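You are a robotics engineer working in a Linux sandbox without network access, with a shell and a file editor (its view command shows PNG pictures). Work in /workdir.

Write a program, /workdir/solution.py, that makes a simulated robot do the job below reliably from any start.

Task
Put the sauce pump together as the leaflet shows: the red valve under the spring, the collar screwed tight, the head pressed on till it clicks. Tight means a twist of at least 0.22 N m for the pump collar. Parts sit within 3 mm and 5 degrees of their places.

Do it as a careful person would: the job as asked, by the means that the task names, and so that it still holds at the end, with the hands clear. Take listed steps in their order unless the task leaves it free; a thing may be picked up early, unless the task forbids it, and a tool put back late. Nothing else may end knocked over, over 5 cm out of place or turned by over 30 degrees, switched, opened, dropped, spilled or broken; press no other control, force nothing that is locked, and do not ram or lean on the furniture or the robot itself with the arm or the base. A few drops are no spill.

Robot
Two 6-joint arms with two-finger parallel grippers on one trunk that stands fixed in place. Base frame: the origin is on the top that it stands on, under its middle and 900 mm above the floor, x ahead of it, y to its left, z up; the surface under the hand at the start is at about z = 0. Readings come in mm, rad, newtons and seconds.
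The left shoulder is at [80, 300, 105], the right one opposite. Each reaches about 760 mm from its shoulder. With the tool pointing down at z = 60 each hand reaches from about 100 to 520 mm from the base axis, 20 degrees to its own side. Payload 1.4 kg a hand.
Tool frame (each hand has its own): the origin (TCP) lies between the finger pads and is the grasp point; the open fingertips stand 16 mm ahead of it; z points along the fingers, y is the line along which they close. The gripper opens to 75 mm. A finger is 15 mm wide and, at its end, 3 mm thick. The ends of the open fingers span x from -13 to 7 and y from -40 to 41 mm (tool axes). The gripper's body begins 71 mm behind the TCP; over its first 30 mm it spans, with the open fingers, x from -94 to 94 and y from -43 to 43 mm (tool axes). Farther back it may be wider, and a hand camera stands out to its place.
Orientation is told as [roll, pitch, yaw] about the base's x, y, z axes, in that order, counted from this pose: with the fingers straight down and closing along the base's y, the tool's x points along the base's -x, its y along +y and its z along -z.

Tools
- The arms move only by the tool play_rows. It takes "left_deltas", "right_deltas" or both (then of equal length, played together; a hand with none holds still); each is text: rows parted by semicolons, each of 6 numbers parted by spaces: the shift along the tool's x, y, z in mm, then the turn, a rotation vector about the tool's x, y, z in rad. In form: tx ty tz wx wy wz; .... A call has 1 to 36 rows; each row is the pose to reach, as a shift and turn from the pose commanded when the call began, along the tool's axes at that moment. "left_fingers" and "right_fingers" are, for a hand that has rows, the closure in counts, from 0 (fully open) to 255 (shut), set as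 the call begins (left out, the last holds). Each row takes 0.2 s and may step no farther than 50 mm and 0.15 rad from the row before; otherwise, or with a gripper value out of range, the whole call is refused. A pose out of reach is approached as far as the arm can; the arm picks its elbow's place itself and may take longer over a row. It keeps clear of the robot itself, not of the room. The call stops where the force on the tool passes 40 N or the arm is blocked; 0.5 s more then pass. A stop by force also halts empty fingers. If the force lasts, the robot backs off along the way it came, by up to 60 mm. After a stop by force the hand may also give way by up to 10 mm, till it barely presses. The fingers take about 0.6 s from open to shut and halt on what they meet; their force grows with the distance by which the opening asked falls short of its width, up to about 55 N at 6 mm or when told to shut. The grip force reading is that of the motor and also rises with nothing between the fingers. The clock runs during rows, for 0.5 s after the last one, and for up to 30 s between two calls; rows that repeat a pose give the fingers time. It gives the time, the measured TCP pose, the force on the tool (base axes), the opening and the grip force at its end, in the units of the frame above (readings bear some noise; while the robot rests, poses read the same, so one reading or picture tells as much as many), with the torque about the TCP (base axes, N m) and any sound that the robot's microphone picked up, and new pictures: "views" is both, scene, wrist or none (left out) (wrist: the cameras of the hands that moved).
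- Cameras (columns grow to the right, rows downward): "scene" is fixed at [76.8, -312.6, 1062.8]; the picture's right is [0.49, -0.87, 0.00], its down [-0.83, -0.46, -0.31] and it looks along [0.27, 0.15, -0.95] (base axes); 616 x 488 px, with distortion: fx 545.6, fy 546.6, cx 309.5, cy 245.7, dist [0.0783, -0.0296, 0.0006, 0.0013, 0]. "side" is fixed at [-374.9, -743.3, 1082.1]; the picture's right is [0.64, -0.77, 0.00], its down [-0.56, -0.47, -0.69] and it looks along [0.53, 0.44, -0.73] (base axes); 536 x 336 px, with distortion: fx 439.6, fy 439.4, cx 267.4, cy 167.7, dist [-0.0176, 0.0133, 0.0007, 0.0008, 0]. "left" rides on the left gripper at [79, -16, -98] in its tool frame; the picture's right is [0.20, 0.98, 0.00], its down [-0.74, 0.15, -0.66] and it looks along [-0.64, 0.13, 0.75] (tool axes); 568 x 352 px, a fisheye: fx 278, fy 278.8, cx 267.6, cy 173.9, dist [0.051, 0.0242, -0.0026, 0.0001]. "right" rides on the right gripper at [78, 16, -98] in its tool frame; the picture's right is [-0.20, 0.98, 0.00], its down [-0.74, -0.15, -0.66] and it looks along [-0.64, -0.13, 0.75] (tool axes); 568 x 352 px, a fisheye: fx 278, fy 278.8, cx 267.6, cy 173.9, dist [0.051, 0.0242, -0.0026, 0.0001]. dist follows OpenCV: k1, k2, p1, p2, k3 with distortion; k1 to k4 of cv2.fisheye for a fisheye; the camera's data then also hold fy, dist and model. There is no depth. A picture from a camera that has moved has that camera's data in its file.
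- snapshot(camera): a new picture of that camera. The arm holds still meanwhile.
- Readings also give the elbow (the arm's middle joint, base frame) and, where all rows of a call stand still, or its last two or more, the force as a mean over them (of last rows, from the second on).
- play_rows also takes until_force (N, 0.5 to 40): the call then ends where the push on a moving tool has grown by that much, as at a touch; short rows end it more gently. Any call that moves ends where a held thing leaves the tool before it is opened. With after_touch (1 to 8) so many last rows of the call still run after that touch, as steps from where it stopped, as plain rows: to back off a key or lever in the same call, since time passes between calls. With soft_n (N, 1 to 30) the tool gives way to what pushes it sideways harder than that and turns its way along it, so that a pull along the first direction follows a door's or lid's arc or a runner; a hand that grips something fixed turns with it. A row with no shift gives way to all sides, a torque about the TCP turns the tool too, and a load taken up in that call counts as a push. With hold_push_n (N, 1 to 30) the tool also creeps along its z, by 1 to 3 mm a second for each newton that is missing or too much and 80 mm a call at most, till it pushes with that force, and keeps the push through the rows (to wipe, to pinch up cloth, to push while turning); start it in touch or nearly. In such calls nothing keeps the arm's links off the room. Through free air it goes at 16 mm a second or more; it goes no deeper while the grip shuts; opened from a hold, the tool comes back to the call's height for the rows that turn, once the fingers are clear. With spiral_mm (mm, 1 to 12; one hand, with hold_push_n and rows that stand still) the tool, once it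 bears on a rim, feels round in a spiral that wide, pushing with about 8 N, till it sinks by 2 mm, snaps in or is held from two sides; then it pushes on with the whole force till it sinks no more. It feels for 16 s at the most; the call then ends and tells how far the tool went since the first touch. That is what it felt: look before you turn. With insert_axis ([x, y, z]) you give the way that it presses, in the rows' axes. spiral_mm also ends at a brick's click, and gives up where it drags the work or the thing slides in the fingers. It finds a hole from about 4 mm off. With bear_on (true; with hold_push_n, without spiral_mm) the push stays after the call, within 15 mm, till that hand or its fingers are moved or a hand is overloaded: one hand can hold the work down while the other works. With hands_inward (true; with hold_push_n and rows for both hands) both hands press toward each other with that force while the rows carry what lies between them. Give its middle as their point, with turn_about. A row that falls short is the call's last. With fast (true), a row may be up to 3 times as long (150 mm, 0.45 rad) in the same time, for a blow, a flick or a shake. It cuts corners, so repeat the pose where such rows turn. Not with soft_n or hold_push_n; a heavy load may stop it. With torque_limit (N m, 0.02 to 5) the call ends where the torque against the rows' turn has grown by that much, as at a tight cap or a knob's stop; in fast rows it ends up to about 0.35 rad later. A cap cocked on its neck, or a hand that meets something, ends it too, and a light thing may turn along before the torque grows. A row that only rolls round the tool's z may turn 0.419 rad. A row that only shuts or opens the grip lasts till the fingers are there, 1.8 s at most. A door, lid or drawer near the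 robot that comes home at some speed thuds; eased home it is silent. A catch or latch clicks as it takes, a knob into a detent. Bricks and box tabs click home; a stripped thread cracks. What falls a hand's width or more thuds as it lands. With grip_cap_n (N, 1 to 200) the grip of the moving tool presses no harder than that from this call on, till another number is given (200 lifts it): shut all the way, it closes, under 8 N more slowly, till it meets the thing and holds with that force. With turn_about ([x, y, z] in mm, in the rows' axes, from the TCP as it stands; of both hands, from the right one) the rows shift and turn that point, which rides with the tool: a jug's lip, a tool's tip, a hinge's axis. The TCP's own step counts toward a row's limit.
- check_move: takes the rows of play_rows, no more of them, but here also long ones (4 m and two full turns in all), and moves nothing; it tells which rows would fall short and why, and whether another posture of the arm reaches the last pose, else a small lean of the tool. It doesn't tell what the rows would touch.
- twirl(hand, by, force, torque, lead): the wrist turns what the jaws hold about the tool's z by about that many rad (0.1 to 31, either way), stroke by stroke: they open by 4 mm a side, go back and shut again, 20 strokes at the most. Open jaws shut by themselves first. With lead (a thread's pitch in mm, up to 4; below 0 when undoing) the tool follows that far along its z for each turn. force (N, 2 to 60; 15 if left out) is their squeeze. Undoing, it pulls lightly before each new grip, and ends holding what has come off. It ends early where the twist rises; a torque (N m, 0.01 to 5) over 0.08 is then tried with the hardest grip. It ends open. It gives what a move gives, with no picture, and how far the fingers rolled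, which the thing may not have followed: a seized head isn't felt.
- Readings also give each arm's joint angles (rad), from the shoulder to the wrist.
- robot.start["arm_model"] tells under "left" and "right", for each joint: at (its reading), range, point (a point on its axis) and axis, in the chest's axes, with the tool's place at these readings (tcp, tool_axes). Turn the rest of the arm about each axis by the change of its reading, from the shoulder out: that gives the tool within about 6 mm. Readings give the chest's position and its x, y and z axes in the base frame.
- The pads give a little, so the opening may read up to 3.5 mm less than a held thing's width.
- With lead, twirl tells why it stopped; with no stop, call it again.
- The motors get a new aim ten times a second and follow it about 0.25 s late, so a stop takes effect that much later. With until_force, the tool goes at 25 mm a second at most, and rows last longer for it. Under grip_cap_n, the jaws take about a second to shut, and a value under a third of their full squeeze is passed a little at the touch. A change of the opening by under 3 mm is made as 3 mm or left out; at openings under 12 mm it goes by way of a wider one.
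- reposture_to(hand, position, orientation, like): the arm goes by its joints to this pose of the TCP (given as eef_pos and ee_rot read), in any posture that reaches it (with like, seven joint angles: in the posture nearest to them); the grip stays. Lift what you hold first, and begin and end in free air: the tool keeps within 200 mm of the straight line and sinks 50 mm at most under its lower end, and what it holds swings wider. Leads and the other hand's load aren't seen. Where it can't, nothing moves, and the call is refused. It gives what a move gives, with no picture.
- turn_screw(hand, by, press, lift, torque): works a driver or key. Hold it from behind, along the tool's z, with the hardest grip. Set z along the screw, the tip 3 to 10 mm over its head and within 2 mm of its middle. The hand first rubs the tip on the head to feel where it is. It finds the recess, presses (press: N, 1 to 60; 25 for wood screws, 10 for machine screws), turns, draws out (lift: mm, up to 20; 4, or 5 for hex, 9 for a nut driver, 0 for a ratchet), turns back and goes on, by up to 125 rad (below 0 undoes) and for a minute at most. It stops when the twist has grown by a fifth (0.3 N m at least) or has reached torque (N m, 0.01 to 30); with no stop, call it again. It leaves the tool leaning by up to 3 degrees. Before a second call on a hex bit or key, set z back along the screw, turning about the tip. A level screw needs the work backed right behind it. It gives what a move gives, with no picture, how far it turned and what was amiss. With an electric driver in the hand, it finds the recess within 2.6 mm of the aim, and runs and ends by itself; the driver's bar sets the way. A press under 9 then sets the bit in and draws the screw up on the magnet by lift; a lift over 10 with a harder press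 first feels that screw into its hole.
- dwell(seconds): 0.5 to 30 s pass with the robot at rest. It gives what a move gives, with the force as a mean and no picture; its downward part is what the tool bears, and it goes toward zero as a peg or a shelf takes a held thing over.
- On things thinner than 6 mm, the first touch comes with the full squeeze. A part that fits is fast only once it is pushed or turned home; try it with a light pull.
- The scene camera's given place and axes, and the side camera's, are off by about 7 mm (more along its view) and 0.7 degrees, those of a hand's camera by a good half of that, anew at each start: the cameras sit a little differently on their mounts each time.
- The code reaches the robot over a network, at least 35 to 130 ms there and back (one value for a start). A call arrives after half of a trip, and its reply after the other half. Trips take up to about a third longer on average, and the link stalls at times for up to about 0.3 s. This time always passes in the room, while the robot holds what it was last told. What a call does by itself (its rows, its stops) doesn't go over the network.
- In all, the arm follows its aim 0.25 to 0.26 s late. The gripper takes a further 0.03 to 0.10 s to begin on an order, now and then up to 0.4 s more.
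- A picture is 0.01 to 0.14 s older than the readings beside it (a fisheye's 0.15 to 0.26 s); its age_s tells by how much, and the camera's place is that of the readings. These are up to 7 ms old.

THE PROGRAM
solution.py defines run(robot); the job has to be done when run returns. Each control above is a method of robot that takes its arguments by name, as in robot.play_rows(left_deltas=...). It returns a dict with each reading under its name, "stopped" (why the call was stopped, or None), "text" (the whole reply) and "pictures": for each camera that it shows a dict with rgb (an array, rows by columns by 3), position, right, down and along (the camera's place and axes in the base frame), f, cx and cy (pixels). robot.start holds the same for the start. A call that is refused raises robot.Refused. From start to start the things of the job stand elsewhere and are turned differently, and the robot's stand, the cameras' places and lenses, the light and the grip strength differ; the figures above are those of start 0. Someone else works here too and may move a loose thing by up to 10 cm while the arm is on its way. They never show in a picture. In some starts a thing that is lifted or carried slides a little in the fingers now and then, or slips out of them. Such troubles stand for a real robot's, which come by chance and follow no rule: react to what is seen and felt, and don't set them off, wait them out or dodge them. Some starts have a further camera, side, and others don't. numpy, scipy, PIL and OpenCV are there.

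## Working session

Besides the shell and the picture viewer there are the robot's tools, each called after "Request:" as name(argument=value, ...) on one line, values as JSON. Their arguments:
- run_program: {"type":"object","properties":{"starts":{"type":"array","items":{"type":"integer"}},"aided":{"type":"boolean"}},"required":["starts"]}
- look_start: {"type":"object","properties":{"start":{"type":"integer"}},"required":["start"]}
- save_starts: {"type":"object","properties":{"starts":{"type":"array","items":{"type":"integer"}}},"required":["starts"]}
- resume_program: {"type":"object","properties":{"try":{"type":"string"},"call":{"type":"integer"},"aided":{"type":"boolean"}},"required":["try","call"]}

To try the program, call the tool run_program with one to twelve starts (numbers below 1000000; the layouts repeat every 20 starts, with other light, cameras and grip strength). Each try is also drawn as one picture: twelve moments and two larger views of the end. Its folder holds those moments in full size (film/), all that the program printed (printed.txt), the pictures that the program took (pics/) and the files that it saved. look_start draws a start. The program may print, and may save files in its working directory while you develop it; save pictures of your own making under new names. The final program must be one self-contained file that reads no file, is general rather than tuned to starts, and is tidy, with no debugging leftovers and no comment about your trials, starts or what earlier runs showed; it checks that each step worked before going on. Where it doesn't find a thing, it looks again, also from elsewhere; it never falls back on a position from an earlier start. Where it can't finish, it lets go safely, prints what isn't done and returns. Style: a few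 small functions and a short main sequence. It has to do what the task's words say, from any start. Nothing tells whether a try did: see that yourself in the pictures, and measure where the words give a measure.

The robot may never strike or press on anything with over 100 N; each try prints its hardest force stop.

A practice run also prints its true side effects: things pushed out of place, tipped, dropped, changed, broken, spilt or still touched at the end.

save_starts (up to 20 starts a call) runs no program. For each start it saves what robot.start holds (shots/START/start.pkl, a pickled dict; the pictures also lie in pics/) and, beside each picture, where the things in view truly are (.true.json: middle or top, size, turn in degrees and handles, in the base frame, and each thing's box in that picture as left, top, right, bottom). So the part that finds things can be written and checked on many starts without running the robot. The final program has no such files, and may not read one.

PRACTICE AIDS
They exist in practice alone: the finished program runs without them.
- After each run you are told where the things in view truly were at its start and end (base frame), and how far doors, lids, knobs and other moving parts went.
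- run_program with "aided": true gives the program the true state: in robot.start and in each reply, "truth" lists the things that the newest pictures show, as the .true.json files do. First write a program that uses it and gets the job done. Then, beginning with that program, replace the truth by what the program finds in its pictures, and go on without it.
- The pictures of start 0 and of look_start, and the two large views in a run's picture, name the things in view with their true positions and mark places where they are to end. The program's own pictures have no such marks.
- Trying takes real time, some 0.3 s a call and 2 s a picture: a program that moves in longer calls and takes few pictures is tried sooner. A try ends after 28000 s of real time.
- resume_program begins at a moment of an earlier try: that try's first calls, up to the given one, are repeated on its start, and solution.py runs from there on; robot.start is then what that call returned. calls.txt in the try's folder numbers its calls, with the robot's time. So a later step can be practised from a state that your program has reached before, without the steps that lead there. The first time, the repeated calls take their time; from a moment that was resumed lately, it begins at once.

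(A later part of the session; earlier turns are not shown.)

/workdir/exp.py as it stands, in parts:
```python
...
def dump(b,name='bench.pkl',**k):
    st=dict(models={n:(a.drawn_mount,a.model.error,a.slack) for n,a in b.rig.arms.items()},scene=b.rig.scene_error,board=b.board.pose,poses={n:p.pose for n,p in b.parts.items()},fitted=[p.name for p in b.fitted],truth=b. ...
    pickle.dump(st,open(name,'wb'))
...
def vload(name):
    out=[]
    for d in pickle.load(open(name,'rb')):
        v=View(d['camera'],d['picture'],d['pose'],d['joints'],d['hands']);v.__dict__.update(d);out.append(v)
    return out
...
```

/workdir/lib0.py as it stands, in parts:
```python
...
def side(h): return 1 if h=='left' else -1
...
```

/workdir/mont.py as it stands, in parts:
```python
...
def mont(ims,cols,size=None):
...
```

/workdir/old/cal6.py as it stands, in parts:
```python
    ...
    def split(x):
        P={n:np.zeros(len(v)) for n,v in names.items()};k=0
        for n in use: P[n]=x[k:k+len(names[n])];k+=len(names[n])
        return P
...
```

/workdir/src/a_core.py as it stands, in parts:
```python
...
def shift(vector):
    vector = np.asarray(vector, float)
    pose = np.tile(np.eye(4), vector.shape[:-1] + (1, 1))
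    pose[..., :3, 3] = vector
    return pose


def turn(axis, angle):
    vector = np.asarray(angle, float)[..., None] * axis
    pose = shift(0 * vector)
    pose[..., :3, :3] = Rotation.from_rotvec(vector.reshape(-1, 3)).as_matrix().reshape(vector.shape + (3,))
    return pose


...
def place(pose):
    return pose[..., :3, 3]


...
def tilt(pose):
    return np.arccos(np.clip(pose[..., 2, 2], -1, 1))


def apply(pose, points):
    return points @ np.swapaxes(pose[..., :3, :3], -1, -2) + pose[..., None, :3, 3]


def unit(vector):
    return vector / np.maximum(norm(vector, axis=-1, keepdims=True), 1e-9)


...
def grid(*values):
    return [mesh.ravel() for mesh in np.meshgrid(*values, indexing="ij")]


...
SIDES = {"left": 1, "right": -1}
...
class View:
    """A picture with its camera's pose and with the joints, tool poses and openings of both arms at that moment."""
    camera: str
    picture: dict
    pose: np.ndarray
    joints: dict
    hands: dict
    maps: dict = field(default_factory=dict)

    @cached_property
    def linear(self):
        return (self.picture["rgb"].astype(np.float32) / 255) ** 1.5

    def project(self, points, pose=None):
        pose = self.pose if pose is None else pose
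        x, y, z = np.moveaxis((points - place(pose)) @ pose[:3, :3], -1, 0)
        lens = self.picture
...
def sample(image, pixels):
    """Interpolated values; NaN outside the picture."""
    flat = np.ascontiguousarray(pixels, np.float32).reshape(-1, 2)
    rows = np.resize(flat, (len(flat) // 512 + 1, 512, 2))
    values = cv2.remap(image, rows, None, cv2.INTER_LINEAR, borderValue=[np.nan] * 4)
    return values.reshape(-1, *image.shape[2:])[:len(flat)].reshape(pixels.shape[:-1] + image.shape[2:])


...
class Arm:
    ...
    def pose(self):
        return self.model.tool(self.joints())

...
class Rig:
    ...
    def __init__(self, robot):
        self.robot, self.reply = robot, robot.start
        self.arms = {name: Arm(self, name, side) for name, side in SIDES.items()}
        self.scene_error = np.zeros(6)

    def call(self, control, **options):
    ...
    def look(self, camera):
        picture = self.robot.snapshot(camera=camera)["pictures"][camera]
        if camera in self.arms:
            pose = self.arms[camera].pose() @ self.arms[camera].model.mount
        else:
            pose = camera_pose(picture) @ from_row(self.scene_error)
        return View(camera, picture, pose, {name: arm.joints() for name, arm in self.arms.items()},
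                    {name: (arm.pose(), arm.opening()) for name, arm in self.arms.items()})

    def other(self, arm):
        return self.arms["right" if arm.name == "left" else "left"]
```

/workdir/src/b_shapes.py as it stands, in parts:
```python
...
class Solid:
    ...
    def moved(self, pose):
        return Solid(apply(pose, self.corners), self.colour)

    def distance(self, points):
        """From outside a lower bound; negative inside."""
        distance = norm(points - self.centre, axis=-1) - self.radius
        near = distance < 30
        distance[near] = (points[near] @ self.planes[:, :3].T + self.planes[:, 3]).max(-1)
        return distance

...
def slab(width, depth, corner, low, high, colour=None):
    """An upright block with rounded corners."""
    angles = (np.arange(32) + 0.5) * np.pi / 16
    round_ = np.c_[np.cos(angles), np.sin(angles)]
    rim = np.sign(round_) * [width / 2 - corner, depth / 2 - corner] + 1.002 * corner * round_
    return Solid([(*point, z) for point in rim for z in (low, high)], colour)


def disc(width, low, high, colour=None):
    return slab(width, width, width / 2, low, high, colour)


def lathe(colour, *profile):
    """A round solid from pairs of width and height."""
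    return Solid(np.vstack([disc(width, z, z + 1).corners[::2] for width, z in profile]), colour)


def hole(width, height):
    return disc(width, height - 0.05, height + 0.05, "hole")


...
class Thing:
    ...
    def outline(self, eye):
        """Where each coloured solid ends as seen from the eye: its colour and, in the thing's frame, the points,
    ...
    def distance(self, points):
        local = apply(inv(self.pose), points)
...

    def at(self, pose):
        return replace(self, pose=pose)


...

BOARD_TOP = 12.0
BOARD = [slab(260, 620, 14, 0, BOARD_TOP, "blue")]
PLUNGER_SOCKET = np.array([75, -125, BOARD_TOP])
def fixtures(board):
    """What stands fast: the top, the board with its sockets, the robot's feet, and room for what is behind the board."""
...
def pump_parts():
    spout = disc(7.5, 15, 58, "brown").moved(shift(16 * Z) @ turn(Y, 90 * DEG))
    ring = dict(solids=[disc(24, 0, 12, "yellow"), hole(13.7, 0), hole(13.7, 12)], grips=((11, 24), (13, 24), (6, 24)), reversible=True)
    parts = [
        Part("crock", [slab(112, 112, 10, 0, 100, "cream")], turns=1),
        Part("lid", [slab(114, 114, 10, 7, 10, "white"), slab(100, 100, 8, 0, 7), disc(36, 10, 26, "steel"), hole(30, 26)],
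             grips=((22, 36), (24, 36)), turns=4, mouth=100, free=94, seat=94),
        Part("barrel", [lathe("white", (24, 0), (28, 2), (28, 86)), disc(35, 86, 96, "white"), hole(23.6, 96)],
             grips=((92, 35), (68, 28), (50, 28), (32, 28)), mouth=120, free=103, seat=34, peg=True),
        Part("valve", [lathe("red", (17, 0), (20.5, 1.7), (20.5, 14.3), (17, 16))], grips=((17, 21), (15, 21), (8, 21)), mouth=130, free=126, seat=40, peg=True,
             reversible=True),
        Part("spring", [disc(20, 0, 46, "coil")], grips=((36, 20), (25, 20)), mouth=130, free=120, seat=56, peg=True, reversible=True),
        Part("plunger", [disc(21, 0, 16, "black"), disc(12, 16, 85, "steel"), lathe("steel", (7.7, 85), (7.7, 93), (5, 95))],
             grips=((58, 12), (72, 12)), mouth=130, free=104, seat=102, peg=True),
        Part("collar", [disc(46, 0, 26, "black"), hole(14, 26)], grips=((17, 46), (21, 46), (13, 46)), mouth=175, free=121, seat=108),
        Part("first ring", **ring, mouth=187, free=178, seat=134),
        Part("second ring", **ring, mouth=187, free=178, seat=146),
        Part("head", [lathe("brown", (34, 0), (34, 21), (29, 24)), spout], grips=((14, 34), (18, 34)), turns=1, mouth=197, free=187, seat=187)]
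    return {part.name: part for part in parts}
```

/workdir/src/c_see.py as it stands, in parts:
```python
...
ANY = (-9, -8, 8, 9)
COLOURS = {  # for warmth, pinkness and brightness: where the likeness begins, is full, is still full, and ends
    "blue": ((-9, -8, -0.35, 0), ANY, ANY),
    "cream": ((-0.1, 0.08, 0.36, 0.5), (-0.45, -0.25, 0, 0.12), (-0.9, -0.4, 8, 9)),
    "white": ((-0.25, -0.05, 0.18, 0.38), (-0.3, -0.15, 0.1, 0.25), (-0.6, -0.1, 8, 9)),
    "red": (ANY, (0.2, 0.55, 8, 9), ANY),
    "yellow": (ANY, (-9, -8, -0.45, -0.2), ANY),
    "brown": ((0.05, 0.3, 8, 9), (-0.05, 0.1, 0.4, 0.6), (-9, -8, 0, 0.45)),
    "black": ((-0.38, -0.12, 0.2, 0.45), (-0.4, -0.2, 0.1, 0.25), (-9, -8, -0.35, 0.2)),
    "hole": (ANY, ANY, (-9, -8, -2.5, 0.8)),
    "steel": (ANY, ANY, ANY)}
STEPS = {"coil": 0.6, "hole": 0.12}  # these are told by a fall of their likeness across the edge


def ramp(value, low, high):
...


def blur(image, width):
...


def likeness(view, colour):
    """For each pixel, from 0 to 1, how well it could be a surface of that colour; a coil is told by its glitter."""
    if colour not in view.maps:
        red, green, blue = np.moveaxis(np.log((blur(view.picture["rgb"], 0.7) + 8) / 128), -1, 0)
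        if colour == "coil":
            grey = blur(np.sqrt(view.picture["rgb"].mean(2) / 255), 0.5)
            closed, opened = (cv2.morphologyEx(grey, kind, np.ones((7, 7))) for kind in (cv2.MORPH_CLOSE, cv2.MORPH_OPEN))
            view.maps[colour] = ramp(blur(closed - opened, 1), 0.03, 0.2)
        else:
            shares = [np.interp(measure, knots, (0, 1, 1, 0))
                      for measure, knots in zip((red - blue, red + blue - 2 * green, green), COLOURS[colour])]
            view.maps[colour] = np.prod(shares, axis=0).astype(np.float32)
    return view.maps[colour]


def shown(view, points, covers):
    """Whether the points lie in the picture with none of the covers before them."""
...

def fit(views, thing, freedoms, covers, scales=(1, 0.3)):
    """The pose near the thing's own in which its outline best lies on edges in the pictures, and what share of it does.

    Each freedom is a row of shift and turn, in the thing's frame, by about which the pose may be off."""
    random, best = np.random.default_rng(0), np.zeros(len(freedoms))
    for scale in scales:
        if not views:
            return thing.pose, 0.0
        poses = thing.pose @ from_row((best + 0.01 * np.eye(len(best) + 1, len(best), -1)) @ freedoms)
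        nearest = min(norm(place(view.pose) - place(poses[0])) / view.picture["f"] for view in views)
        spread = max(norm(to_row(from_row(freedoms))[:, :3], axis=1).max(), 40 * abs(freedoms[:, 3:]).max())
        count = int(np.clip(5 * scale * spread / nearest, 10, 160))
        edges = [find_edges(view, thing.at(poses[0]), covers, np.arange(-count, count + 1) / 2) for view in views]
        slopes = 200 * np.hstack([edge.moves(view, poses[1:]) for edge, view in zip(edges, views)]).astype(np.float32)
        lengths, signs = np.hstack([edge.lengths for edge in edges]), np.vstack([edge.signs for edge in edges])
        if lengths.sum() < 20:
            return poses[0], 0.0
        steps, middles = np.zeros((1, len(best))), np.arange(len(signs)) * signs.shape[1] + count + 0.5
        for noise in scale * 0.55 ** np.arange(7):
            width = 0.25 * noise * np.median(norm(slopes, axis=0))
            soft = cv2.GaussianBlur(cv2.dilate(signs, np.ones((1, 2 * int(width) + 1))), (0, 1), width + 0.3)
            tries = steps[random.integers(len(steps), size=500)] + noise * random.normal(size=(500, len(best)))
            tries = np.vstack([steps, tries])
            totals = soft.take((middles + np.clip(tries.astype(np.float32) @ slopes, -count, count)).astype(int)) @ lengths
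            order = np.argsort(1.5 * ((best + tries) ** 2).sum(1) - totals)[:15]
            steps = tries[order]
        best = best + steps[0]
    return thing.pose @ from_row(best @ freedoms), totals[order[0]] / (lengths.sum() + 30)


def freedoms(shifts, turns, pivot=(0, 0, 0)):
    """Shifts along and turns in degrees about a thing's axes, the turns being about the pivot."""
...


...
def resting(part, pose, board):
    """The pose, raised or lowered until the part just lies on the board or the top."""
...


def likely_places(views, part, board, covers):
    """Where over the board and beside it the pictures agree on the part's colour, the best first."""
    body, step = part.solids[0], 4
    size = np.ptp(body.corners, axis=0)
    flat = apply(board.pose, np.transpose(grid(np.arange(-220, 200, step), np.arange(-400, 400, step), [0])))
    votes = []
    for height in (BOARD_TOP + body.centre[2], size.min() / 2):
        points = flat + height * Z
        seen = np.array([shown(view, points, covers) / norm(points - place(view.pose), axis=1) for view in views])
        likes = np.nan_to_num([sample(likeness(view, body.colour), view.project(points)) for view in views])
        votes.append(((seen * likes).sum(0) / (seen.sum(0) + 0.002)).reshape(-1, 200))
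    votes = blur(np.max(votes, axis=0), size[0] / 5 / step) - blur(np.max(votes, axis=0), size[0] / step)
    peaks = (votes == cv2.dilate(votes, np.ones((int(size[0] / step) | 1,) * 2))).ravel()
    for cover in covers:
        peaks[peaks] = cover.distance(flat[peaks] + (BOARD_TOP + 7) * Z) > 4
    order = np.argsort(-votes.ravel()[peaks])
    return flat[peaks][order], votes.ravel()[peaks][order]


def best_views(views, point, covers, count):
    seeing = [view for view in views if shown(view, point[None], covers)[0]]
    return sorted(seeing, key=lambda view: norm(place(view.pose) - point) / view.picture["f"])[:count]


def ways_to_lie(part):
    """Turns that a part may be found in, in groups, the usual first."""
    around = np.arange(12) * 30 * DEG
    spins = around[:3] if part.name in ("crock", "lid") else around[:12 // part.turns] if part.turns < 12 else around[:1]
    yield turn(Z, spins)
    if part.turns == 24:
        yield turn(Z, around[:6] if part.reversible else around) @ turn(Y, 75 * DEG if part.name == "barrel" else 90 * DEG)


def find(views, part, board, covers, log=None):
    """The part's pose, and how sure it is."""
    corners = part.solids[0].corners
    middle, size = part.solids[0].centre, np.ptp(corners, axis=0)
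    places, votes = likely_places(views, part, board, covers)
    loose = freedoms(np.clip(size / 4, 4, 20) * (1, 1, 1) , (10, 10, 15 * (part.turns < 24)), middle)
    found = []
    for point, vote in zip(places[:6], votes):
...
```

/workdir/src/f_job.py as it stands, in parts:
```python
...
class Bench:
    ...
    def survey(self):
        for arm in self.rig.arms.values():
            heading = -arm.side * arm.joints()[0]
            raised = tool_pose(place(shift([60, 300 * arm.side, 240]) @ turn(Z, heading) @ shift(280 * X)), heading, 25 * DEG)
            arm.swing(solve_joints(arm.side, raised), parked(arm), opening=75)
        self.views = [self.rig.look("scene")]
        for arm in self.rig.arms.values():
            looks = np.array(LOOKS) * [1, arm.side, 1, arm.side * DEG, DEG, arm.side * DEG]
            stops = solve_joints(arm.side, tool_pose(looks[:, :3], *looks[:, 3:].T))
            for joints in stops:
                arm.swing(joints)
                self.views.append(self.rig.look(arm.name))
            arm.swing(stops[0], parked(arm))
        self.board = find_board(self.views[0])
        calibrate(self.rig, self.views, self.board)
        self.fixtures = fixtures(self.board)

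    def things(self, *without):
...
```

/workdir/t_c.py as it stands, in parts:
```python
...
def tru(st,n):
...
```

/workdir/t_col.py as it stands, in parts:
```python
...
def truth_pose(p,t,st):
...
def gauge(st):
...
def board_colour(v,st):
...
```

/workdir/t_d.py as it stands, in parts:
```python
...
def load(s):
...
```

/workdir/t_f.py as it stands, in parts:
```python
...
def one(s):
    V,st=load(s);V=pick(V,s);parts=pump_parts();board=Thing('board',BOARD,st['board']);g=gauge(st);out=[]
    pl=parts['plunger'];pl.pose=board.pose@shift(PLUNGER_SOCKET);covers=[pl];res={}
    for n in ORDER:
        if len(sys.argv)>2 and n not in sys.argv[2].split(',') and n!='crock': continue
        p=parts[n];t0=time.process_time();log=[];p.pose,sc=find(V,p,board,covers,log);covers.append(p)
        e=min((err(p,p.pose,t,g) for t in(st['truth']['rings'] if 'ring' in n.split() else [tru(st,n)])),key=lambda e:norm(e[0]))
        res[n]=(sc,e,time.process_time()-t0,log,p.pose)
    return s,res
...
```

View /workdir/v/a.png

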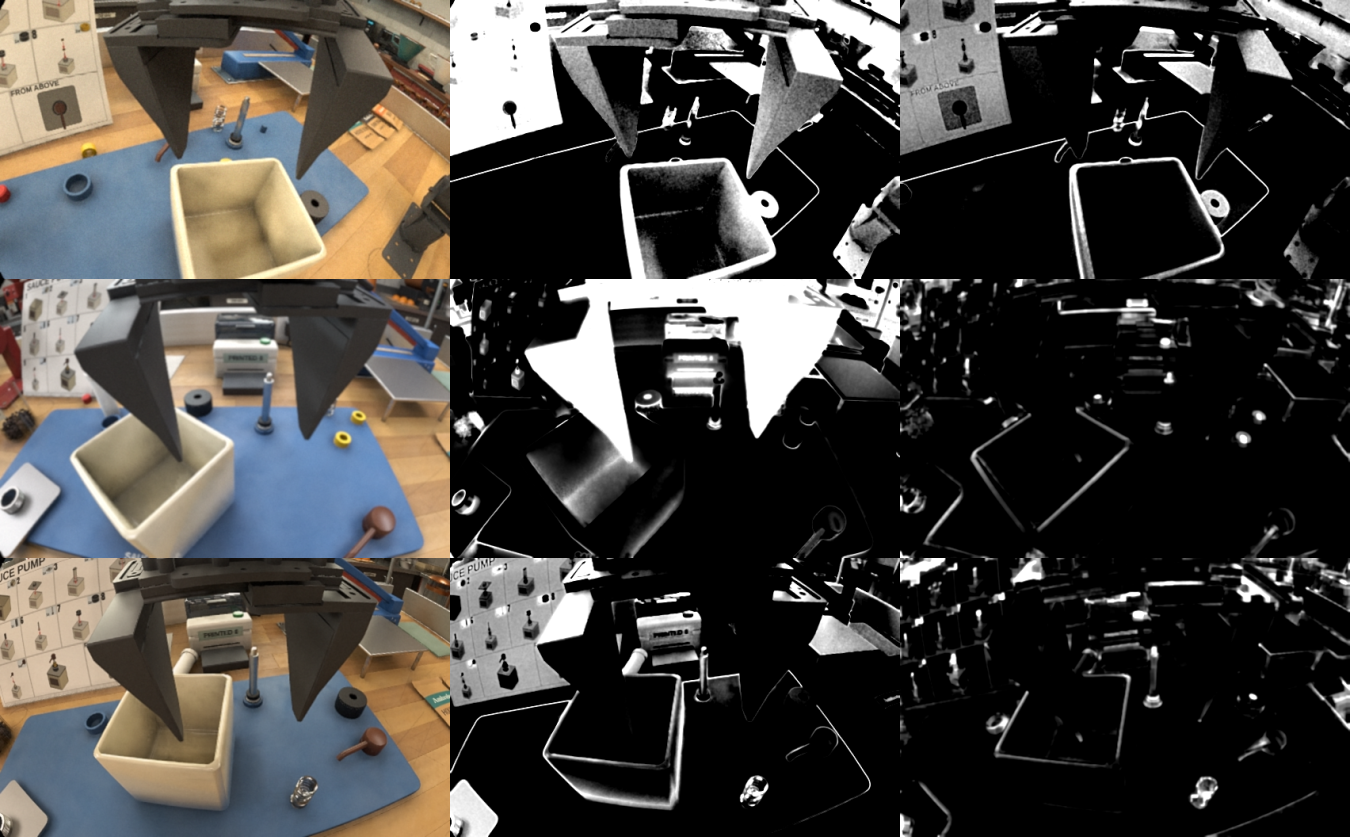

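```bash
cd /workdir; cat > t_col3.py <<'E'
from t_col import *
from multiprocessing import Pool
def one(s):
    D={};rng=np.random.default_rng(0)
    V,st=load(s);parts=pump_parts();g=gauge(st)
    for n,p in parts.items(): p.pose=shift(g)@truth_pose(p,tru(st,n),st)
    R={c:[r for r in(board_colour(v,st) for v in V[:17] if v.camera==c) if r is not None] for c in('left','right','scene')}
    sd={c:np.log(R[c]).std(0) for c in R};R={c:np.median(R[c],0) for c in R}
    for v in V[:-1]:
        ref=R[v.camera];im=cv2.GaussianBlur(v.picture['rgb'].astype(np.float32),(0,0),.7)
        def add(n,P):
            if len(P): D.setdefault(n,[]).append(np.c_[sample(im,v.project(P)),np.tile(ref,(len(P),1))])
        for n,p in parts.items():
            t=tru(st,n)
            if (s,n)==(26,'lid') or (t['tilt']%180 and n in('lid','crock','head','collar','barrel')): continue
            S=p.solids[0];loc=S.centre+(S.skin-S.centre)*(.9 if n in('crock','lid') else .45)
            if n=='lid': loc=loc[norm(loc[:,:2],axis=1)>38]
            if n=='barrel': loc=S.centre+(S.skin-S.centre)*[.4,.4,.6]
            if 'ring' in n.split(): loc=S.centre+(S.skin-S.centre)*[.8,.8,.3]
            P=apply(p.pose,loc[rng.choice(len(loc),25)]);P=P[shown(v,P,[q for q in parts.values() if q is not p])]
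            if len(P) and norm(P[0]-place(v.pose))<(380 if v.camera!='scene' else 2000): add(n.split()[-1],P)
        for n,loc in(('board',np.c_[rng.uniform(-120,120,40),rng.uniform(-300,300,40),np.full(40,12)]),('wood',np.c_[rng.choice([-170,-150,145,160],40),rng.uniform(-300,300,40),np.zeros(40)]),('leaflet',np.c_[np.full(40,250),rng.uniform(60,400,40),rng.uniform(20,120,40)])):
            P=apply(st['board'],loc);add(n,P[shown(v,P,list(parts.values()))])
    return {k:np.vstack(x) for k,x in D.items()},R,sd
if __name__=='__main__':
    O=Pool(2).map(one,range(20,50));pickle.dump(O,open('v/col3.pkl','wb'))
    print('sd within camera',np.median([o[2]['left'] for o in O],0),'refs',np.percentile([r for o in O for r in o[1].values()],[0,50,100],axis=0).ravel())
    ref=np.median([r for o in O for r in o[1].values()],0)
    F=lambda c:(lambda r,g,b:np.c_[r-b,r+b-2*g,g])(*np.log((c+8)/128).T)
    for k in O[0][0]:
        d=np.vstack([o[0][k] for o in O if k in o[0]]);d=d[np.isfinite(d).all(1)]
        for w in(0,.7,1): print('%-8s'%k,w,*np.percentile(F(d[:,:3]*(ref/d[:,3:])**w),[4,15,50,85,96],axis=0).T)
E
python t_col3.py
```

```text
sd within camera [0.07 0.06 0.06] refs [ 77.43  99.12 120.29 100.31 130.23 161.26 131.65 162.31 201.08]
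crock    0 [0.03 0.13 0.29 0.41 0.5 ] [-0.2  -0.17 -0.11 -0.06  0.  ] [-0.35 -0.07  0.27  0.54  0.68]
crock    0.7 [0.04 0.14 0.28 0.39 0.45] [-0.21 -0.18 -0.13 -0.08 -0.02] [-0.31 -0.05  0.27  0.52  0.64]
crock    1 [0.04 0.13 0.27 0.38 0.44] [-0.21 -0.19 -0.14 -0.09 -0.03] [-0.3  -0.04  0.27  0.51  0.64]
lid      0 [-0.    0.03  0.1   0.15  0.21] [-0.08 -0.06 -0.02  0.01  0.03] [0.03 0.18 0.39 0.6  0.71]
lid      0.7 [-0.02  0.04  0.09  0.12  0.15] [-0.07 -0.06 -0.04 -0.02 -0.01] [0.12 0.25 0.39 0.56 0.65]
lid      1 [-0.04  0.04  0.08  0.12  0.14] [-0.08 -0.07 -0.05 -0.03 -0.01] [0.12 0.26 0.4  0.56 0.65]
barrel   0 [-0.02  0.01  0.08  0.14  0.19] [-0.08 -0.06 -0.03  0.    0.02] [0.01 0.16 0.32 0.51 0.63]
barrel   0.7 [0.01 0.04 0.08 0.11 0.15] [-0.08 -0.07 -0.05 -0.02 -0.01] [0.04 0.17 0.33 0.49 0.63]
barrel   1 [0.02 0.04 0.08 0.11 0.14] [-0.09 -0.07 -0.05 -0.03 -0.02] [0.03 0.17 0.33 0.49 0.64]
valve    0 [0.74 0.88 1.02 1.16 1.26] [0.63 0.72 0.83 1.01 1.08] [-1.4  -1.2  -0.55 -0.21 -0.06]
valve    0.7 [0.75 0.88 1.   1.13 1.22] [0.62 0.71 0.81 1.   1.06] [-1.4  -1.22 -0.53 -0.23 -0.09]
valve    1 [0.75 0.88 1.   1.12 1.22] [0.61 0.7  0.8  0.99 1.06] [-1.41 -1.23 -0.53 -0.22 -0.1 ]
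spring   0 [-0.26 -0.14  0.01  0.18  0.34] [-0.06 -0.03 -0.    0.03  0.05] [-0.47 -0.24  0.05  0.34  0.48]
spring   0.7 [-0.25 -0.14  0.01  0.18  0.31] [-0.07 -0.04 -0.02  0.01  0.02] [-0.45 -0.24  0.05  0.32  0.48]
spring   1 [-0.25 -0.14  0.    0.18  0.31] [-0.08 -0.05 -0.02  0.    0.02] [-0.45 -0.24  0.05  0.32  0.49]
plunger  0 [-0.43 -0.25 -0.06  0.05  0.12] [-0.06 -0.04  0.    0.04  0.08] [-1.49 -1.24 -0.76 -0.18  0.13]
plunger  0.7 [-0.43 -0.24 -0.06  0.02  0.06] [-0.06 -0.04 -0.01  0.02  0.05] [-1.49 -1.26 -0.75 -0.22  0.11]
plunger  1 [-0.43 -0.24 -0.06  0.01  0.05] [-0.07 -0.05 -0.02  0.01  0.04] [-1.5  -1.26 -0.74 -0.23  0.11]
collar   0 [-0.27 -0.09  0.05  0.14  0.24] [-0.07 -0.04 -0.    0.04  0.09] [-2.25 -1.35 -0.5  -0.15  0.12]
collar   0.7 [-0.27 -0.1   0.04  0.1   0.15] [-0.07 -0.05 -0.02  0.01  0.06] [-2.25 -1.34 -0.47 -0.18  0.06]
collar   1 [-0.28 -0.11  0.04  0.09  0.14] [-0.07 -0.05 -0.03  0.01  0.05] [-2.26 -1.34 -0.47 -0.18  0.05]
ring     0 [0.36 0.59 1.   1.52 2.02] [-1.37 -1.03 -0.68 -0.43 -0.24] [-0.61 -0.33  0.13  0.55  0.67]
ring     0.7 [0.35 0.58 0.99 1.5  2.  ] [-1.38 -1.05 -0.69 -0.45 -0.25] [-0.61 -0.34  0.13  0.54  0.63]
ring     1 [0.34 0.57 0.99 1.5  1.99] [-1.38 -1.05 -0.7  -0.45 -0.26] [-0.62 -0.34  0.13  0.54  0.63]
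head     0 [0.2  0.3  0.51 0.67 0.77] [0.04 0.08 0.14 0.2  0.25] [-1.01 -0.77 -0.33  0.13  0.38]
head     0.7 [0.2  0.29 0.5  0.64 0.73] [0.03 0.06 0.12 0.17 0.22] [-1.   -0.79 -0.3   0.09  0.33]
head     1 [0.19 0.28 0.5  0.64 0.72] [0.03 0.06 0.12 0.16 0.21] [-1.   -0.8  -0.3   0.09  0.31]
board    0 [-0.56 -0.51 -0.43 -0.33 -0.18] [-0.07 -0.05 -0.02  0.02  0.05] [-0.34 -0.13  0.08  0.24  0.35]
board    0.7 [-0.53 -0.49 -0.44 -0.37 -0.22] [-0.06 -0.05 -0.03 -0.01  0.01] [-0.3  -0.08  0.08  0.2   0.29]
board    1 [-0.53 -0.49 -0.45 -0.38 -0.23] [-0.07 -0.06 -0.04 -0.02  0.  ] [-0.29 -0.08  0.08  0.19  0.29]
wood     0 [-0.07  0.29  0.57  0.69  0.76] [-0.23 -0.2  -0.13 -0.03  0.03] [-0.06  0.1   0.27  0.42  0.52]
wood     0.7 [-0.07  0.28  0.57  0.67  0.72] [-0.24 -0.21 -0.14 -0.04  0.01] [-0.01  0.13  0.27  0.38  0.46]
wood     1 [-0.07  0.28  0.56  0.66  0.72] [-0.25 -0.21 -0.15 -0.05  0.  ] [-0.01  0.13  0.28  0.39  0.46]
leaflet  0 [0.05 0.08 0.15 0.23 0.31] [-0.1  -0.08 -0.04 -0.    0.02] [-0.33  0.05  0.43  0.58  0.66]
leaflet  0.7 [0.07 0.1  0.13 0.18 0.25] [-0.1  -0.08 -0.05 -0.03 -0.02] [-0.3   0.04  0.43  0.55  0.61]
leaflet  1 [0.06 0.09 0.13 0.18 0.25] [-0.11 -0.08 -0.06 -0.04 -0.02] [-0.31  0.04  0.43  0.55  0.61]
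```

```bash
cd /workdir; cat > /tmp/p.py <<'E'
p='src/a_core.py';s=open(p).read()
s=s.replace('''    hands: dict
    maps''','''    hands: dict
    balance: np.ndarray  # the gains that take the camera's colour cast away
    maps''')
s=s.replace('''        self.scene_error = np.zeros(6)
''','''        self.scene_error, self.balance = np.zeros(6), {camera: np.ones(3) for camera in ("scene", *SIDES)}
''')
s=s.replace('''for name, arm in self.arms.items()})

    def other''','''for name, arm in self.arms.items()}, self.balance[camera])

    def other''')
open(p,'w').write(s)
p='src/c_see.py';s=open(p).read()
a=s.index('COLOURS = {');b=s.index('STEPS =')
s=s[:a]+'''COLOURS = {  # for warmth, pinkness and brightness: where the likeness begins, is full, is still full, and ends
    "blue": ((-9, -8, -0.35, 0), ANY, ANY),
    "cream": ((0, 0.15, 0.44, 0.56), (-0.36, -0.24, -0.06, 0.03), (-0.9, -0.4, 8, 9)),
    "white": ((-0.25, -0.03, 0.15, 0.33), (-0.2, -0.09, 0.02, 0.12), (-0.5, -0.05, 8, 9)),
    "red": (ANY, (0.2, 0.55, 8, 9), ANY),
    "yellow": (ANY, (-9, -8, -0.45, -0.22), ANY),
    "brown": ((0.03, 0.25, 8, 9), (-0.05, 0.06, 0.35, 0.55), (-9, -8, 0.1, 0.5)),
    "black": ((-0.42, -0.15, 0.17, 0.42), (-0.22, -0.09, 0.07, 0.17), (-9, -8, -0.25, 0.2)),
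    "coil": ((-9, -8, 0.35, 0.7), (-0.3, -0.15, 0.08, 0.2), ANY),
    "hole": (ANY, ANY, (-9, -8, -2.5, 0.8)),
    "steel": (ANY, ANY, ANY)}
'''+s[b:]
a=s.index('        red, green, blue = np.moveaxis');b=s.index('    return view.maps[colour]')
s=s[:a]+'''        balanced = blur(view.picture["rgb"] * view.balance, 2.5 if colour == "coil" else 0.7)
        red, green, blue = np.moveaxis(np.log((balanced + 8) / 128), -1, 0)
        shares = [np.interp(measure, knots, (0, 1, 1, 0))
                  for measure, knots in zip((red - blue, red + blue - 2 * green, green), COLOURS[colour])]
        if colour == "coil":
            grey = blur(np.sqrt(view.picture["rgb"].mean(2) / 255), 0.5)
            closed, opened = (cv2.morphologyEx(grey, kind, np.ones((7, 7))) for kind in (cv2.MORPH_CLOSE, cv2.MORPH_OPEN))
            shares.append(ramp(blur(closed - opened, 1), 0.03, 0.2))
        view.maps[colour] = np.prod(shares, axis=0).astype(np.float32)
'''+s[b:]
open(p,'w').write(s)
p='src/d_calib.py';s=open(p).read()
s+='''

def balance_colours(rig, views, board):
    """Sets each camera's gains so that the board looks the same to all."""
    points = apply(board.pose, np.transpose(grid(np.arange(-120, 121, 8), np.arange(-300, 301, 8), [BOARD_TOP])))
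    for camera, gains in rig.balance.items():
        colours = np.vstack([sample(blur(view.picture["rgb"], 1), view.project(points[shown(view, points, [])]))
                             for view in views if view.camera == camera])
        gains[:] = BOARD_COLOUR / np.median(colours[colours[:, 2] > 1.15 * colours[:, 0] + 3], axis=0)
    for view in views:
        view.maps.clear()
'''
open(p,'w').write(s)
p='src/b_shapes.py';s=open(p).read()
s=s.replace("BOARD_TOP = 12.0\n","BOARD_TOP, BOARD_COLOUR = 12.0, np.array([100, 130, 161])\n")
open(p,'w').write(s)
p='src/f_job.py';s=open(p).read()
s=s.replace("        self.fixtures = fixtures(self.board)\n","        balance_colours(self.rig, self.views, self.board)\n        self.fixtures = fixtures(self.board)\n")
open(p,'w').write(s)
p='exp.py';s=open(p).read()
s=s.replace("d['joints'],d['hands']);v","d['joints'],d['hands'],np.ones(3));v")
open(p,'w').write(s)
E
python /tmp/p.py
cat > t_d.py <<'E'
from exp import *
import types
def load(s):
    d=sorted(glob.glob('runs/*_start%d/b.pkl'%s))[0][:-6];V=vload(d+'/views.pkl');st=pickle.load(open(d+'/b.pkl','rb'))
    rig=types.SimpleNamespace(balance={c:np.ones(3) for c in('scene','left','right')})
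    for v in V: v.balance=rig.balance[v.camera]
    balance_colours(rig,V[:17],Thing('b',BOARD,st['board']));return V,st
def overlay(v,things,centre,half,size=330,covers=()):
    c=np.array(centre,float);d=c-place(v.pose);r=unit(np.cross(d,Z));u=unit(np.cross(r,d))
    a,b=np.meshgrid(np.linspace(-half,half,size),np.linspace(half,-half,size))
    im=cv2.remap(v.picture['rgb'][:,:,::-1],v.project(c+a[...,None]*r+b[...,None]*u).astype(np.float32),None,cv2.INTER_CUBIC)
    for t,col in zip(things,((0,255,0),(0,0,255),(255,0,255),(0,255,255))):
        for _,loc,_,_ in t.outline(place(v.pose)):
            P=apply(t.pose,loc);P=P[shown(v,P,list(covers))]-place(v.pose);P=P*((d@d)/(P@d))[:,None]-d
            for x,y in zip(P@r,P@u): cv2.circle(im,(int(round((x/half+1)*(size-1)/2)),int(round((1-y/half)*(size-1)/2))),1,col,-1)
    return im
E
python - <<'E'
from t_col import *
ims=[]
for s,n in((28,'lid'),(29,'lid'),(28,'head'),(29,'head'),(28,'plunger'),(28,'collar')):
    V,st=load(s);p=pump_parts()[n];p.pose=shift(gauge(st))@truth_pose(p,tru(st,n),st);c=place(p.pose@shift(p.solids[-1].centre*(n=='head')*.5+(15+30*(n=='plunger'))*Z))
    W=best_views(V,c,[],6);p.pose,sc=fit(W,p,freedoms((3,3,.01),(0,0,3)),[])
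    W=sorted(W[:4],key=lambda v:unit(place(v.pose)-c)[2])
    for v in(W[0],W[-1]): ims.append(overlay(v,[p],c,{'lid':75,'plunger':55}.get(n,45),375))
cv2.imwrite('v/a.png',mont(ims,4))
E
```

```text
(no output)
```

View /workdir/v/a.png

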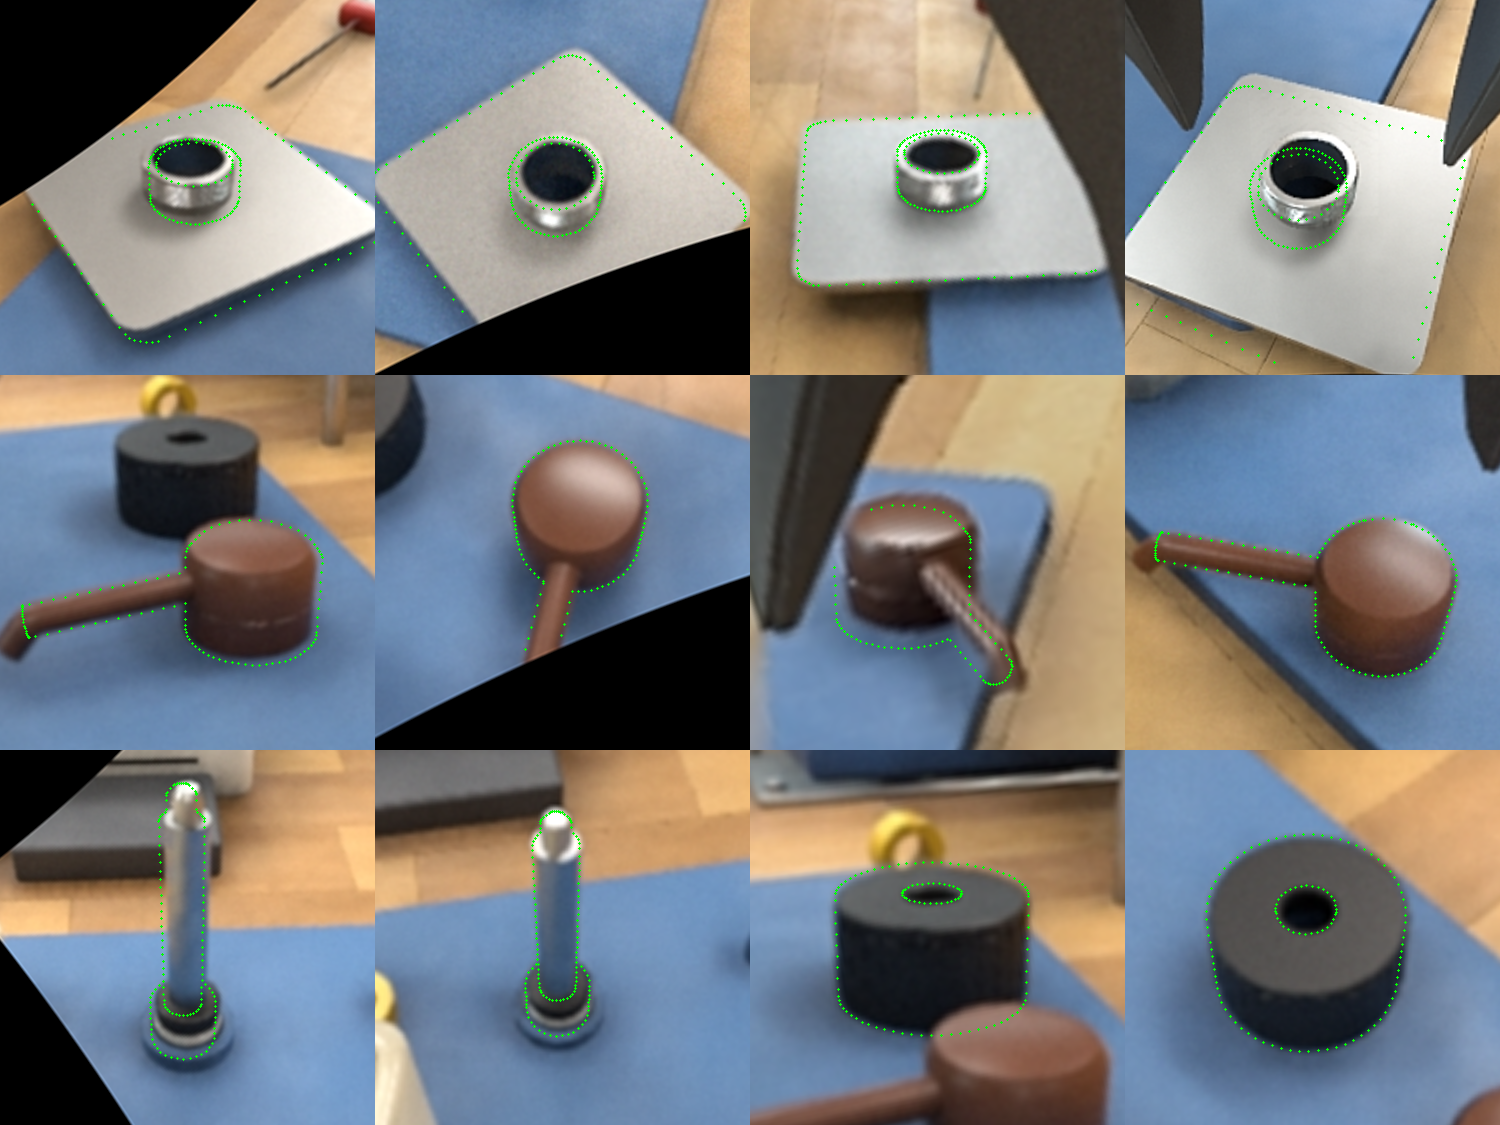

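```bash
cd /workdir; cat > t_dim.py <<'E'
from t_col import *
from multiprocessing import Pool
sp=lambda w,z,e:disc(w,15,e,"brown").moved(shift(z*Z)@turn(Y,90*DEG))
T={'lid':[('plate%d t%d'%(w,t),[slab(w,w,c,14-t,14,'white')]) for w,t,c in((114,2,10),(114,4,10),(112,2,10),(112,2,7),(112,1,7),(113,2,7))]+[('hole%d'%w,[hole(w,26)]) for w in(28,29,30,31)]+[('neck%d'%w,[disc(w,14,26,'steel')]) for w in(34,36,37,38)],
'crock':[('c%d r%d'%(w,c),[slab(w,w,c,0,100,'cream')]) for w,c in((112,10),(112,7),(112,5),(111,7))],
'barrel':[('all',pump_parts()['barrel'].solids[:2])]+[('hole%.1f'%w,[hole(w,96)]) for w in(22,23,24,25)],
'collar':[('all',[disc(46,0,26,'black')]),('45',[disc(45,0,26,'black')])]+[('hole%d'%w,[hole(w,26)]) for w in(12,13,14)],
'head':[('body',[lathe("brown",(34,0),(34,21),(29,24))]),('b2',[lathe("brown",(34,0),(34,22),(30,25))]),('b3',[lathe("brown",(33,0),(33,22),(29,25))])]+[('sp%d'%w,[sp(w,16,60)]) for w in(7,8,9)],
'valve':[('all',pump_parts()['valve'].solids),('20',[disc(20,0,16,'red')])],
'spring':[('%d'%w,[disc(w,0,46,'coil')]) for w in(18,20,22)]}
def one(s):
    V,st=load(s);out={};parts=pump_parts()
    for n,p in parts.items(): p.pose=shift(gauge(st))@truth_pose(p,tru(st,n),st)
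    for n,L in T.items():
        p=parts[n];cov=[q for q in parts.values() if q is not p]
        if tru(st,n)['tilt']%180 or s==26: continue
        W=best_views(V,place(p.pose)+10*Z,cov,7)
        for k,S in L:
            pose,sc=fit(W,Thing(k,S,p.pose),freedoms((2,2,3),(0,0,1)),cov);out[n,k]=(pose[2,3]-p.pose[2,3],sc)
    return out
O=Pool(2).map(one,range(20,40))
for k in O[1]:
    d=np.array([o[k] for o in O if k in o]);print(k,'dz %.1f +-%.1f  score %.3f'%(np.median(d[:,0]),d[:,0].std(),d[:,1].mean()))
E
python t_dim.py
```

```text
('lid', 'plate114 t2') dz -0.0 +-0.7  score 0.547
('lid', 'plate114 t4') dz 0.4 +-1.3  score 0.499
('lid', 'plate112 t2') dz 0.8 +-0.8  score 0.486
('lid', 'plate112 t1') dz 0.7 +-1.0  score 0.459
('lid', 'plate113 t2') dz 0.5 +-0.7  score 0.548
('lid', 'hole28') dz 3.0 +-0.9  score 0.603
('lid', 'hole29') dz 2.7 +-1.2  score 0.501
('lid', 'hole30') dz 2.7 +-1.2  score 0.387
('lid', 'hole31') dz 2.6 +-1.7  score 0.335
('lid', 'neck34') dz -0.2 +-1.1  score 0.181
('lid', 'neck36') dz 0.0 +-2.0  score 0.176
('lid', 'neck37') dz 0.5 +-1.7  score 0.167
('lid', 'neck38') dz -0.5 +-1.4  score 0.159
('crock', 'c112 r10') dz 0.6 +-2.1  score 0.212
('crock', 'c112 r7') dz 0.4 +-2.2  score 0.205
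('crock', 'c112 r5') dz 0.0 +-2.2  score 0.195
('crock', 'c111 r7') dz 1.0 +-2.2  score 0.218
('barrel', 'all') dz 1.0 +-1.1  score 0.392
('barrel', 'hole22.0') dz 0.7 +-1.1  score 0.425
('barrel', 'hole23.0') dz 1.1 +-1.1  score 0.362
('barrel', 'hole24.0') dz 1.2 +-1.7  score 0.313
('barrel', 'hole25.0') dz 1.3 +-1.7  score 0.286
('collar', 'all') dz 1.7 +-1.6  score 0.310
('collar', '45') dz 2.1 +-1.8  score 0.308
('collar', 'hole12') dz 1.9 +-2.1  score 0.521
('collar', 'hole13') dz 1.6 +-1.9  score 0.523
('collar', 'hole14') dz 1.7 +-1.8  score 0.403
('head', 'body') dz 1.8 +-1.6  score 0.333
('head', 'b2') dz 0.1 +-2.0  score 0.312
('head', 'b3') dz 1.4 +-1.6  score 0.370
('head', 'sp7') dz 0.9 +-1.7  score 0.389
('head', 'sp8') dz 0.4 +-1.8  score 0.365
('head', 'sp9') dz -0.2 +-2.1  score 0.293
('valve', 'all') dz 1.4 +-1.2  score 0.571
('valve', '20') dz 1.1 +-1.3  score 0.466
('spring', '18') dz 0.6 +-1.4  score 0.420
('spring', '20') dz 0.1 +-1.7  score 0.463
('spring', '22') dz -0.5 +-1.9  score 0.331
```

```bash
cd /workdir; cat > /tmp/p.py <<'E'
p='src/b_shapes.py';s=open(p).read()
s=s.replace('''[slab(114, 114, 10, 7, 10, "white"), slab(100, 100, 8, 0, 7), disc(36, 10, 26, "steel"), hole(30, 26)],''','''[slab(114, 114, 10, 11, 13, "white"), slab(113, 113, 10, 6, 11), slab(100, 100, 8, 0, 6),
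                     disc(35.5, 13, 26, "steel"), hole(28, 26.5)],''')
s=s.replace('hole(23.6, 96)','hole(22.4, 96)').replace('hole(14, 26)','hole(12.8, 26), hole(36, 0)').replace('hole(13.7, 0), hole(13.7, 12)','hole(13, 0), hole(13, 12)')
s=s.replace('lathe("brown", (34, 0), (34, 21), (29, 24)), spout]','lathe("brown", (33.5, 0), (33.5, 22), (29, 25)), spout, nozzle]')
s=s.replace('''    spout = disc(7.5, 15, 58, "brown").moved(shift(16 * Z) @ turn(Y, 90 * DEG))
''','''    spout = disc(7.3, 15, 60, "brown").moved(shift(16 * Z) @ turn(Y, 90 * DEG))
    nozzle = disc(7, 0, 10, "brown").moved(shift([59, 0, 16]) @ turn(Y, 150 * DEG))
''')
open(p,'w').write(s)
p='src/c_see.py';s=open(p).read()
s=s.replace("def fit(views, thing, freedoms, covers, scales=(1, 0.3)):","def fit(views, thing, freedoms, covers, scales=(1, 0.3), slack=0.6):")
s=s.replace("by about which the pose may be off.\"\"\"","by about which the pose may be off;\n    the pictures may disagree by about slack mm.\"\"\"")
s=s.replace("width = 0.25 * noise * np.median(norm(slopes, axis=0))","width = max(0.25 * noise * np.median(norm(slopes, axis=0)), slack / nearest)")
s=s[:s.index('def likely_places')]+'''def likely_places(views, part, board, covers):
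    """Where over the board and beside it the pictures agree on the part's colour, the best first."""
    body, step = part.solids[0], 4
    size = np.ptp(body.corners, axis=0)
    flat = apply(board.pose, np.transpose(grid(np.arange(-220, 210, step), np.arange(-400, 400, step), [0])))
    votes = []
    for height in np.linspace(size.min() / 2, BOARD_TOP + body.centre[2], 3):
        points = flat + height * Z
        seen = np.array([shown(view, points, covers) / norm(points - place(view.pose), axis=1) for view in views])
        likes = np.nan_to_num([sample(likeness(view, body.colour), view.project(points)) for view in views])
        share = ((seen * likes).sum(0) / (seen.sum(0) + 0.002)).reshape(-1, 200)
        votes.append(blur(share ** 2, size[0] / 5 / step) - 0.7 * blur(share ** 2, size[0] / step))
    votes = np.max(votes, axis=0)
    peaks = ((votes == cv2.dilate(votes, np.ones((int(size[0] / step) | 1,) * 2))) & (votes > 0.02)).ravel()
    for cover in covers:
        peaks[peaks] = cover.distance(flat[peaks] + (BOARD_TOP + 7) * Z) > 4
    order = np.argsort(-votes.ravel()[peaks])
    return flat[peaks][order], votes.ravel()[peaks][order]


def best_views(views, point, covers, count):
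    seeing = [view for view in views if shown(view, point[None], covers)[0]]
    return sorted(seeing, key=lambda view: norm(place(view.pose) - point) / view.picture["f"])[:count]


def ways_to_lie(part, point, board):
    """Poses in which a part may rest about here: upright, tipped over the board's rim, or on its side."""
    around = np.arange(12) * 30 * DEG
    spins = turn(Z, around[:3] if part.name in ("crock", "lid") else around if part.name == "head" else around[:1])
    turns, size = [spins], np.ptp(part.solids[0].corners, axis=0)
    rim, ahead, left = board.distance(point * [1, 1, 0] - 100 * np.array([0 * X, X, Y]) * [-0.01, -0.01, 0] + 6 * Z)
    if size[0] < 60 and size[2] < 30 and -8 < rim < size[0] / 2:
        turns.append(turn(unit(np.array([rim - left, ahead - rim, 0])), 24 * DEG) @ spins)
    if part.turns == 24:
        turns.append(turn(Z, around[:6] if part.reversible else around) @ turn(Y, (72 if size[2] > 60 else 90) * DEG))
    return [resting(part, shift(point) @ turned @ shift(-part.solids[0].centre), board) for turned in np.vstack(turns)]


def refit(views, part, pose, board, covers, reach=4.0):
    """Fits a part's pose to the nearest pictures; it is taken to lie flat unless it fits much better aslant."""
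    middle, spin = part.solids[0].centre, 8 * (part.turns < 24)
    views, covers = best_views(views, place(pose @ shift(middle)), covers, 8), covers + [board]
    pose, score = fit(views, part.at(pose), freedoms([reach] * 3, (8, 8, spin), middle), covers)
    level = np.round(tilt(pose) / (90 * DEG)) * 90 * DEG - tilt(pose)
    flat = pose @ shift(middle) @ turn(unit(np.cross(Z, pose[:3, 2])) @ pose[:3, :3], level) @ shift(-middle)
    flat = resting(part, flat, board)
    moves = freedoms((reach / 2, reach / 2, 1), (0, 0, 5)).reshape(-1, 2, 3) @ flat[:3, :3]
    moves[:, 0] += np.cross(middle, moves[:, 1])
    flat, flat_score = fit(views, part.at(flat), moves.reshape(-1, 6)[:3 + (spin or tilt(flat) % np.pi > 0.1)], covers)
    return (flat, flat_score) if flat_score > 0.88 * score else (pose, 0.88 * score)


def find(views, part, board, covers, log=None):
    """The part's likeliest pose, and how sure it is."""
    middle, size = part.solids[0].centre, np.ptp(part.solids[0].corners, axis=0)
    places, votes = likely_places(views, part, board, covers)
    loose = freedoms(np.clip(size / 4, 4, 25), (10, 10, 15 * (part.turns < 24)), middle)
    found = [(None, 0.0)]
    for point, vote in zip(places[:8], votes):
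        if vote < 0.25 * votes[0] or max(score for _, score in found) > 0.6:
            break
        near = best_views(views, point + (BOARD_TOP + middle[2]) * Z, covers, 5)
        rough = [fit(near, part.at(pose), loose, covers + [board], (1, 0.4)) for pose in ways_to_lie(part, point, board)]
        for pose, _ in sorted(rough, key=lambda result: -result[1])[:2]:
            found.append(refit(views, part, pose, board, covers, size.max() / 20 + 2))
        if log is not None: log.append((point[:2], vote, max([s for _, s in found[-2:]])))
    return max(found, key=lambda result: result[1])
'''
s=s.replace("point * [1, 1, 0] - 100 * np.array([0 * X, X, Y]) * [-0.01, -0.01, 0] + 6 * Z","point + np.array([0 * X, X, Y]) + 6 * Z")
s=s.replace("[:3 + (spin or tilt(flat) % np.pi > 0.1)]","[:3 + bool(spin or abs(flat[2, 2]) < 0.5)]")
open(p,'w').write(s)
E
python /tmp/p.py; sed -i 's/covers.append(p)$/covers.append(p)/; s/return c-t\[.centre.\],tl-tt,ey/return c-t["centre"]-[0,0,1],tl-tt,ey*(p.name!="barrel" or tt>85)/' t_f.py; time python t_f.py 'range(40,50)'
```

```text
crock score [0.23 0.27 0.39] err med [1.04 1.45 1.29 0.   0.28] t 3.5
     43 0.25 [-5.06 -2.54 -0.75] 0 -0 
lid score [0.38 0.43 0.52] err med [0.78 0.45 0.63 0.   0.38] t 6.4
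barrel score [0.3  0.42 0.49] err med [1.34 0.6  0.72 0.   0.  ] t 14.3
collar score [0.3  0.4  0.51] err med [0.42 0.69 1.16 0.   0.  ] t 7.9
head score [0.32 0.43 0.52] err med [0.97 0.78 1.75 0.   0.52] t 5.3
     40 0.42 [-1.49 -1.79 -5.33] 14 2 
     45 0.32 [ 10.74   0.75 -14.78] 10 32 [((469, -320), 0.5, 0.32), ((391, 149), 0.21, 0.06)]
first ring score [0.42 0.52 0.55] err med [0.76 0.78 0.56 0.   0.  ] t 3.3
second ring score [0.31 0.39 0.53] err med [0.86 0.59 0.99 0.   0.  ] t 2.2
     49 0.31 [ 1.33  0.1  -1.63] 0 -14 
valve score [0.54 0.62 0.69] err med [1.14 0.41 0.64 0.   0.  ] t 2.0
spring score [0.29 0.48 0.64] err med [1.16 0.6  2.01 0.   0.  ] t 5.2
     40 0.29 [-233.19  243.03  -24.51] 87 0 [((163, -155), 0.21, 0.29), ((347, -48), 0.14, 0.07), ((385, 206), 0.11, 0.14), ((369, 223), 0.09, 0.11), ((401, -417), 0.08, 0.29), ((370, -372), 0.08, 0.13), ((393, -405), 0.08, 0.29), ((349, 215), 0.06, 0.12)]
     43 0.37 [-5.86  0.3   2.22] 0 2 
real	4m15.798s
user	8m22.066s
sys	0m2.027s
```

```bash
cd /workdir; cat > t_show.py <<'E'
from t_col import *
R=pickle.load(open('v/find.pkl','rb'));ims=[]
for a in sys.argv[1:]:
    s,n=a.split(':');s=int(s);V,st=load(s);parts=pump_parts()
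    for k in R[s]: parts[k].pose=R[s][k][4]
    p=parts[n];c=np.array(tru(st,n)['centre'],float);cov=[q for q in parts.values() if q.pose is not None and q is not p]
    for v in best_views(V,c,cov,5): ims.append(overlay(v,[p] if p.pose is not None else [],c,max(40,.8*max(tru(st,n)['size'])),250,cov))
    ims+=[ims[0]*0]*(-len(ims)%5)
cv2.imwrite('v/a.png',mont(ims,5))
E
python t_show.py 43:crock 45:head 40:spring 43:spring
```

```text
(no output)
```

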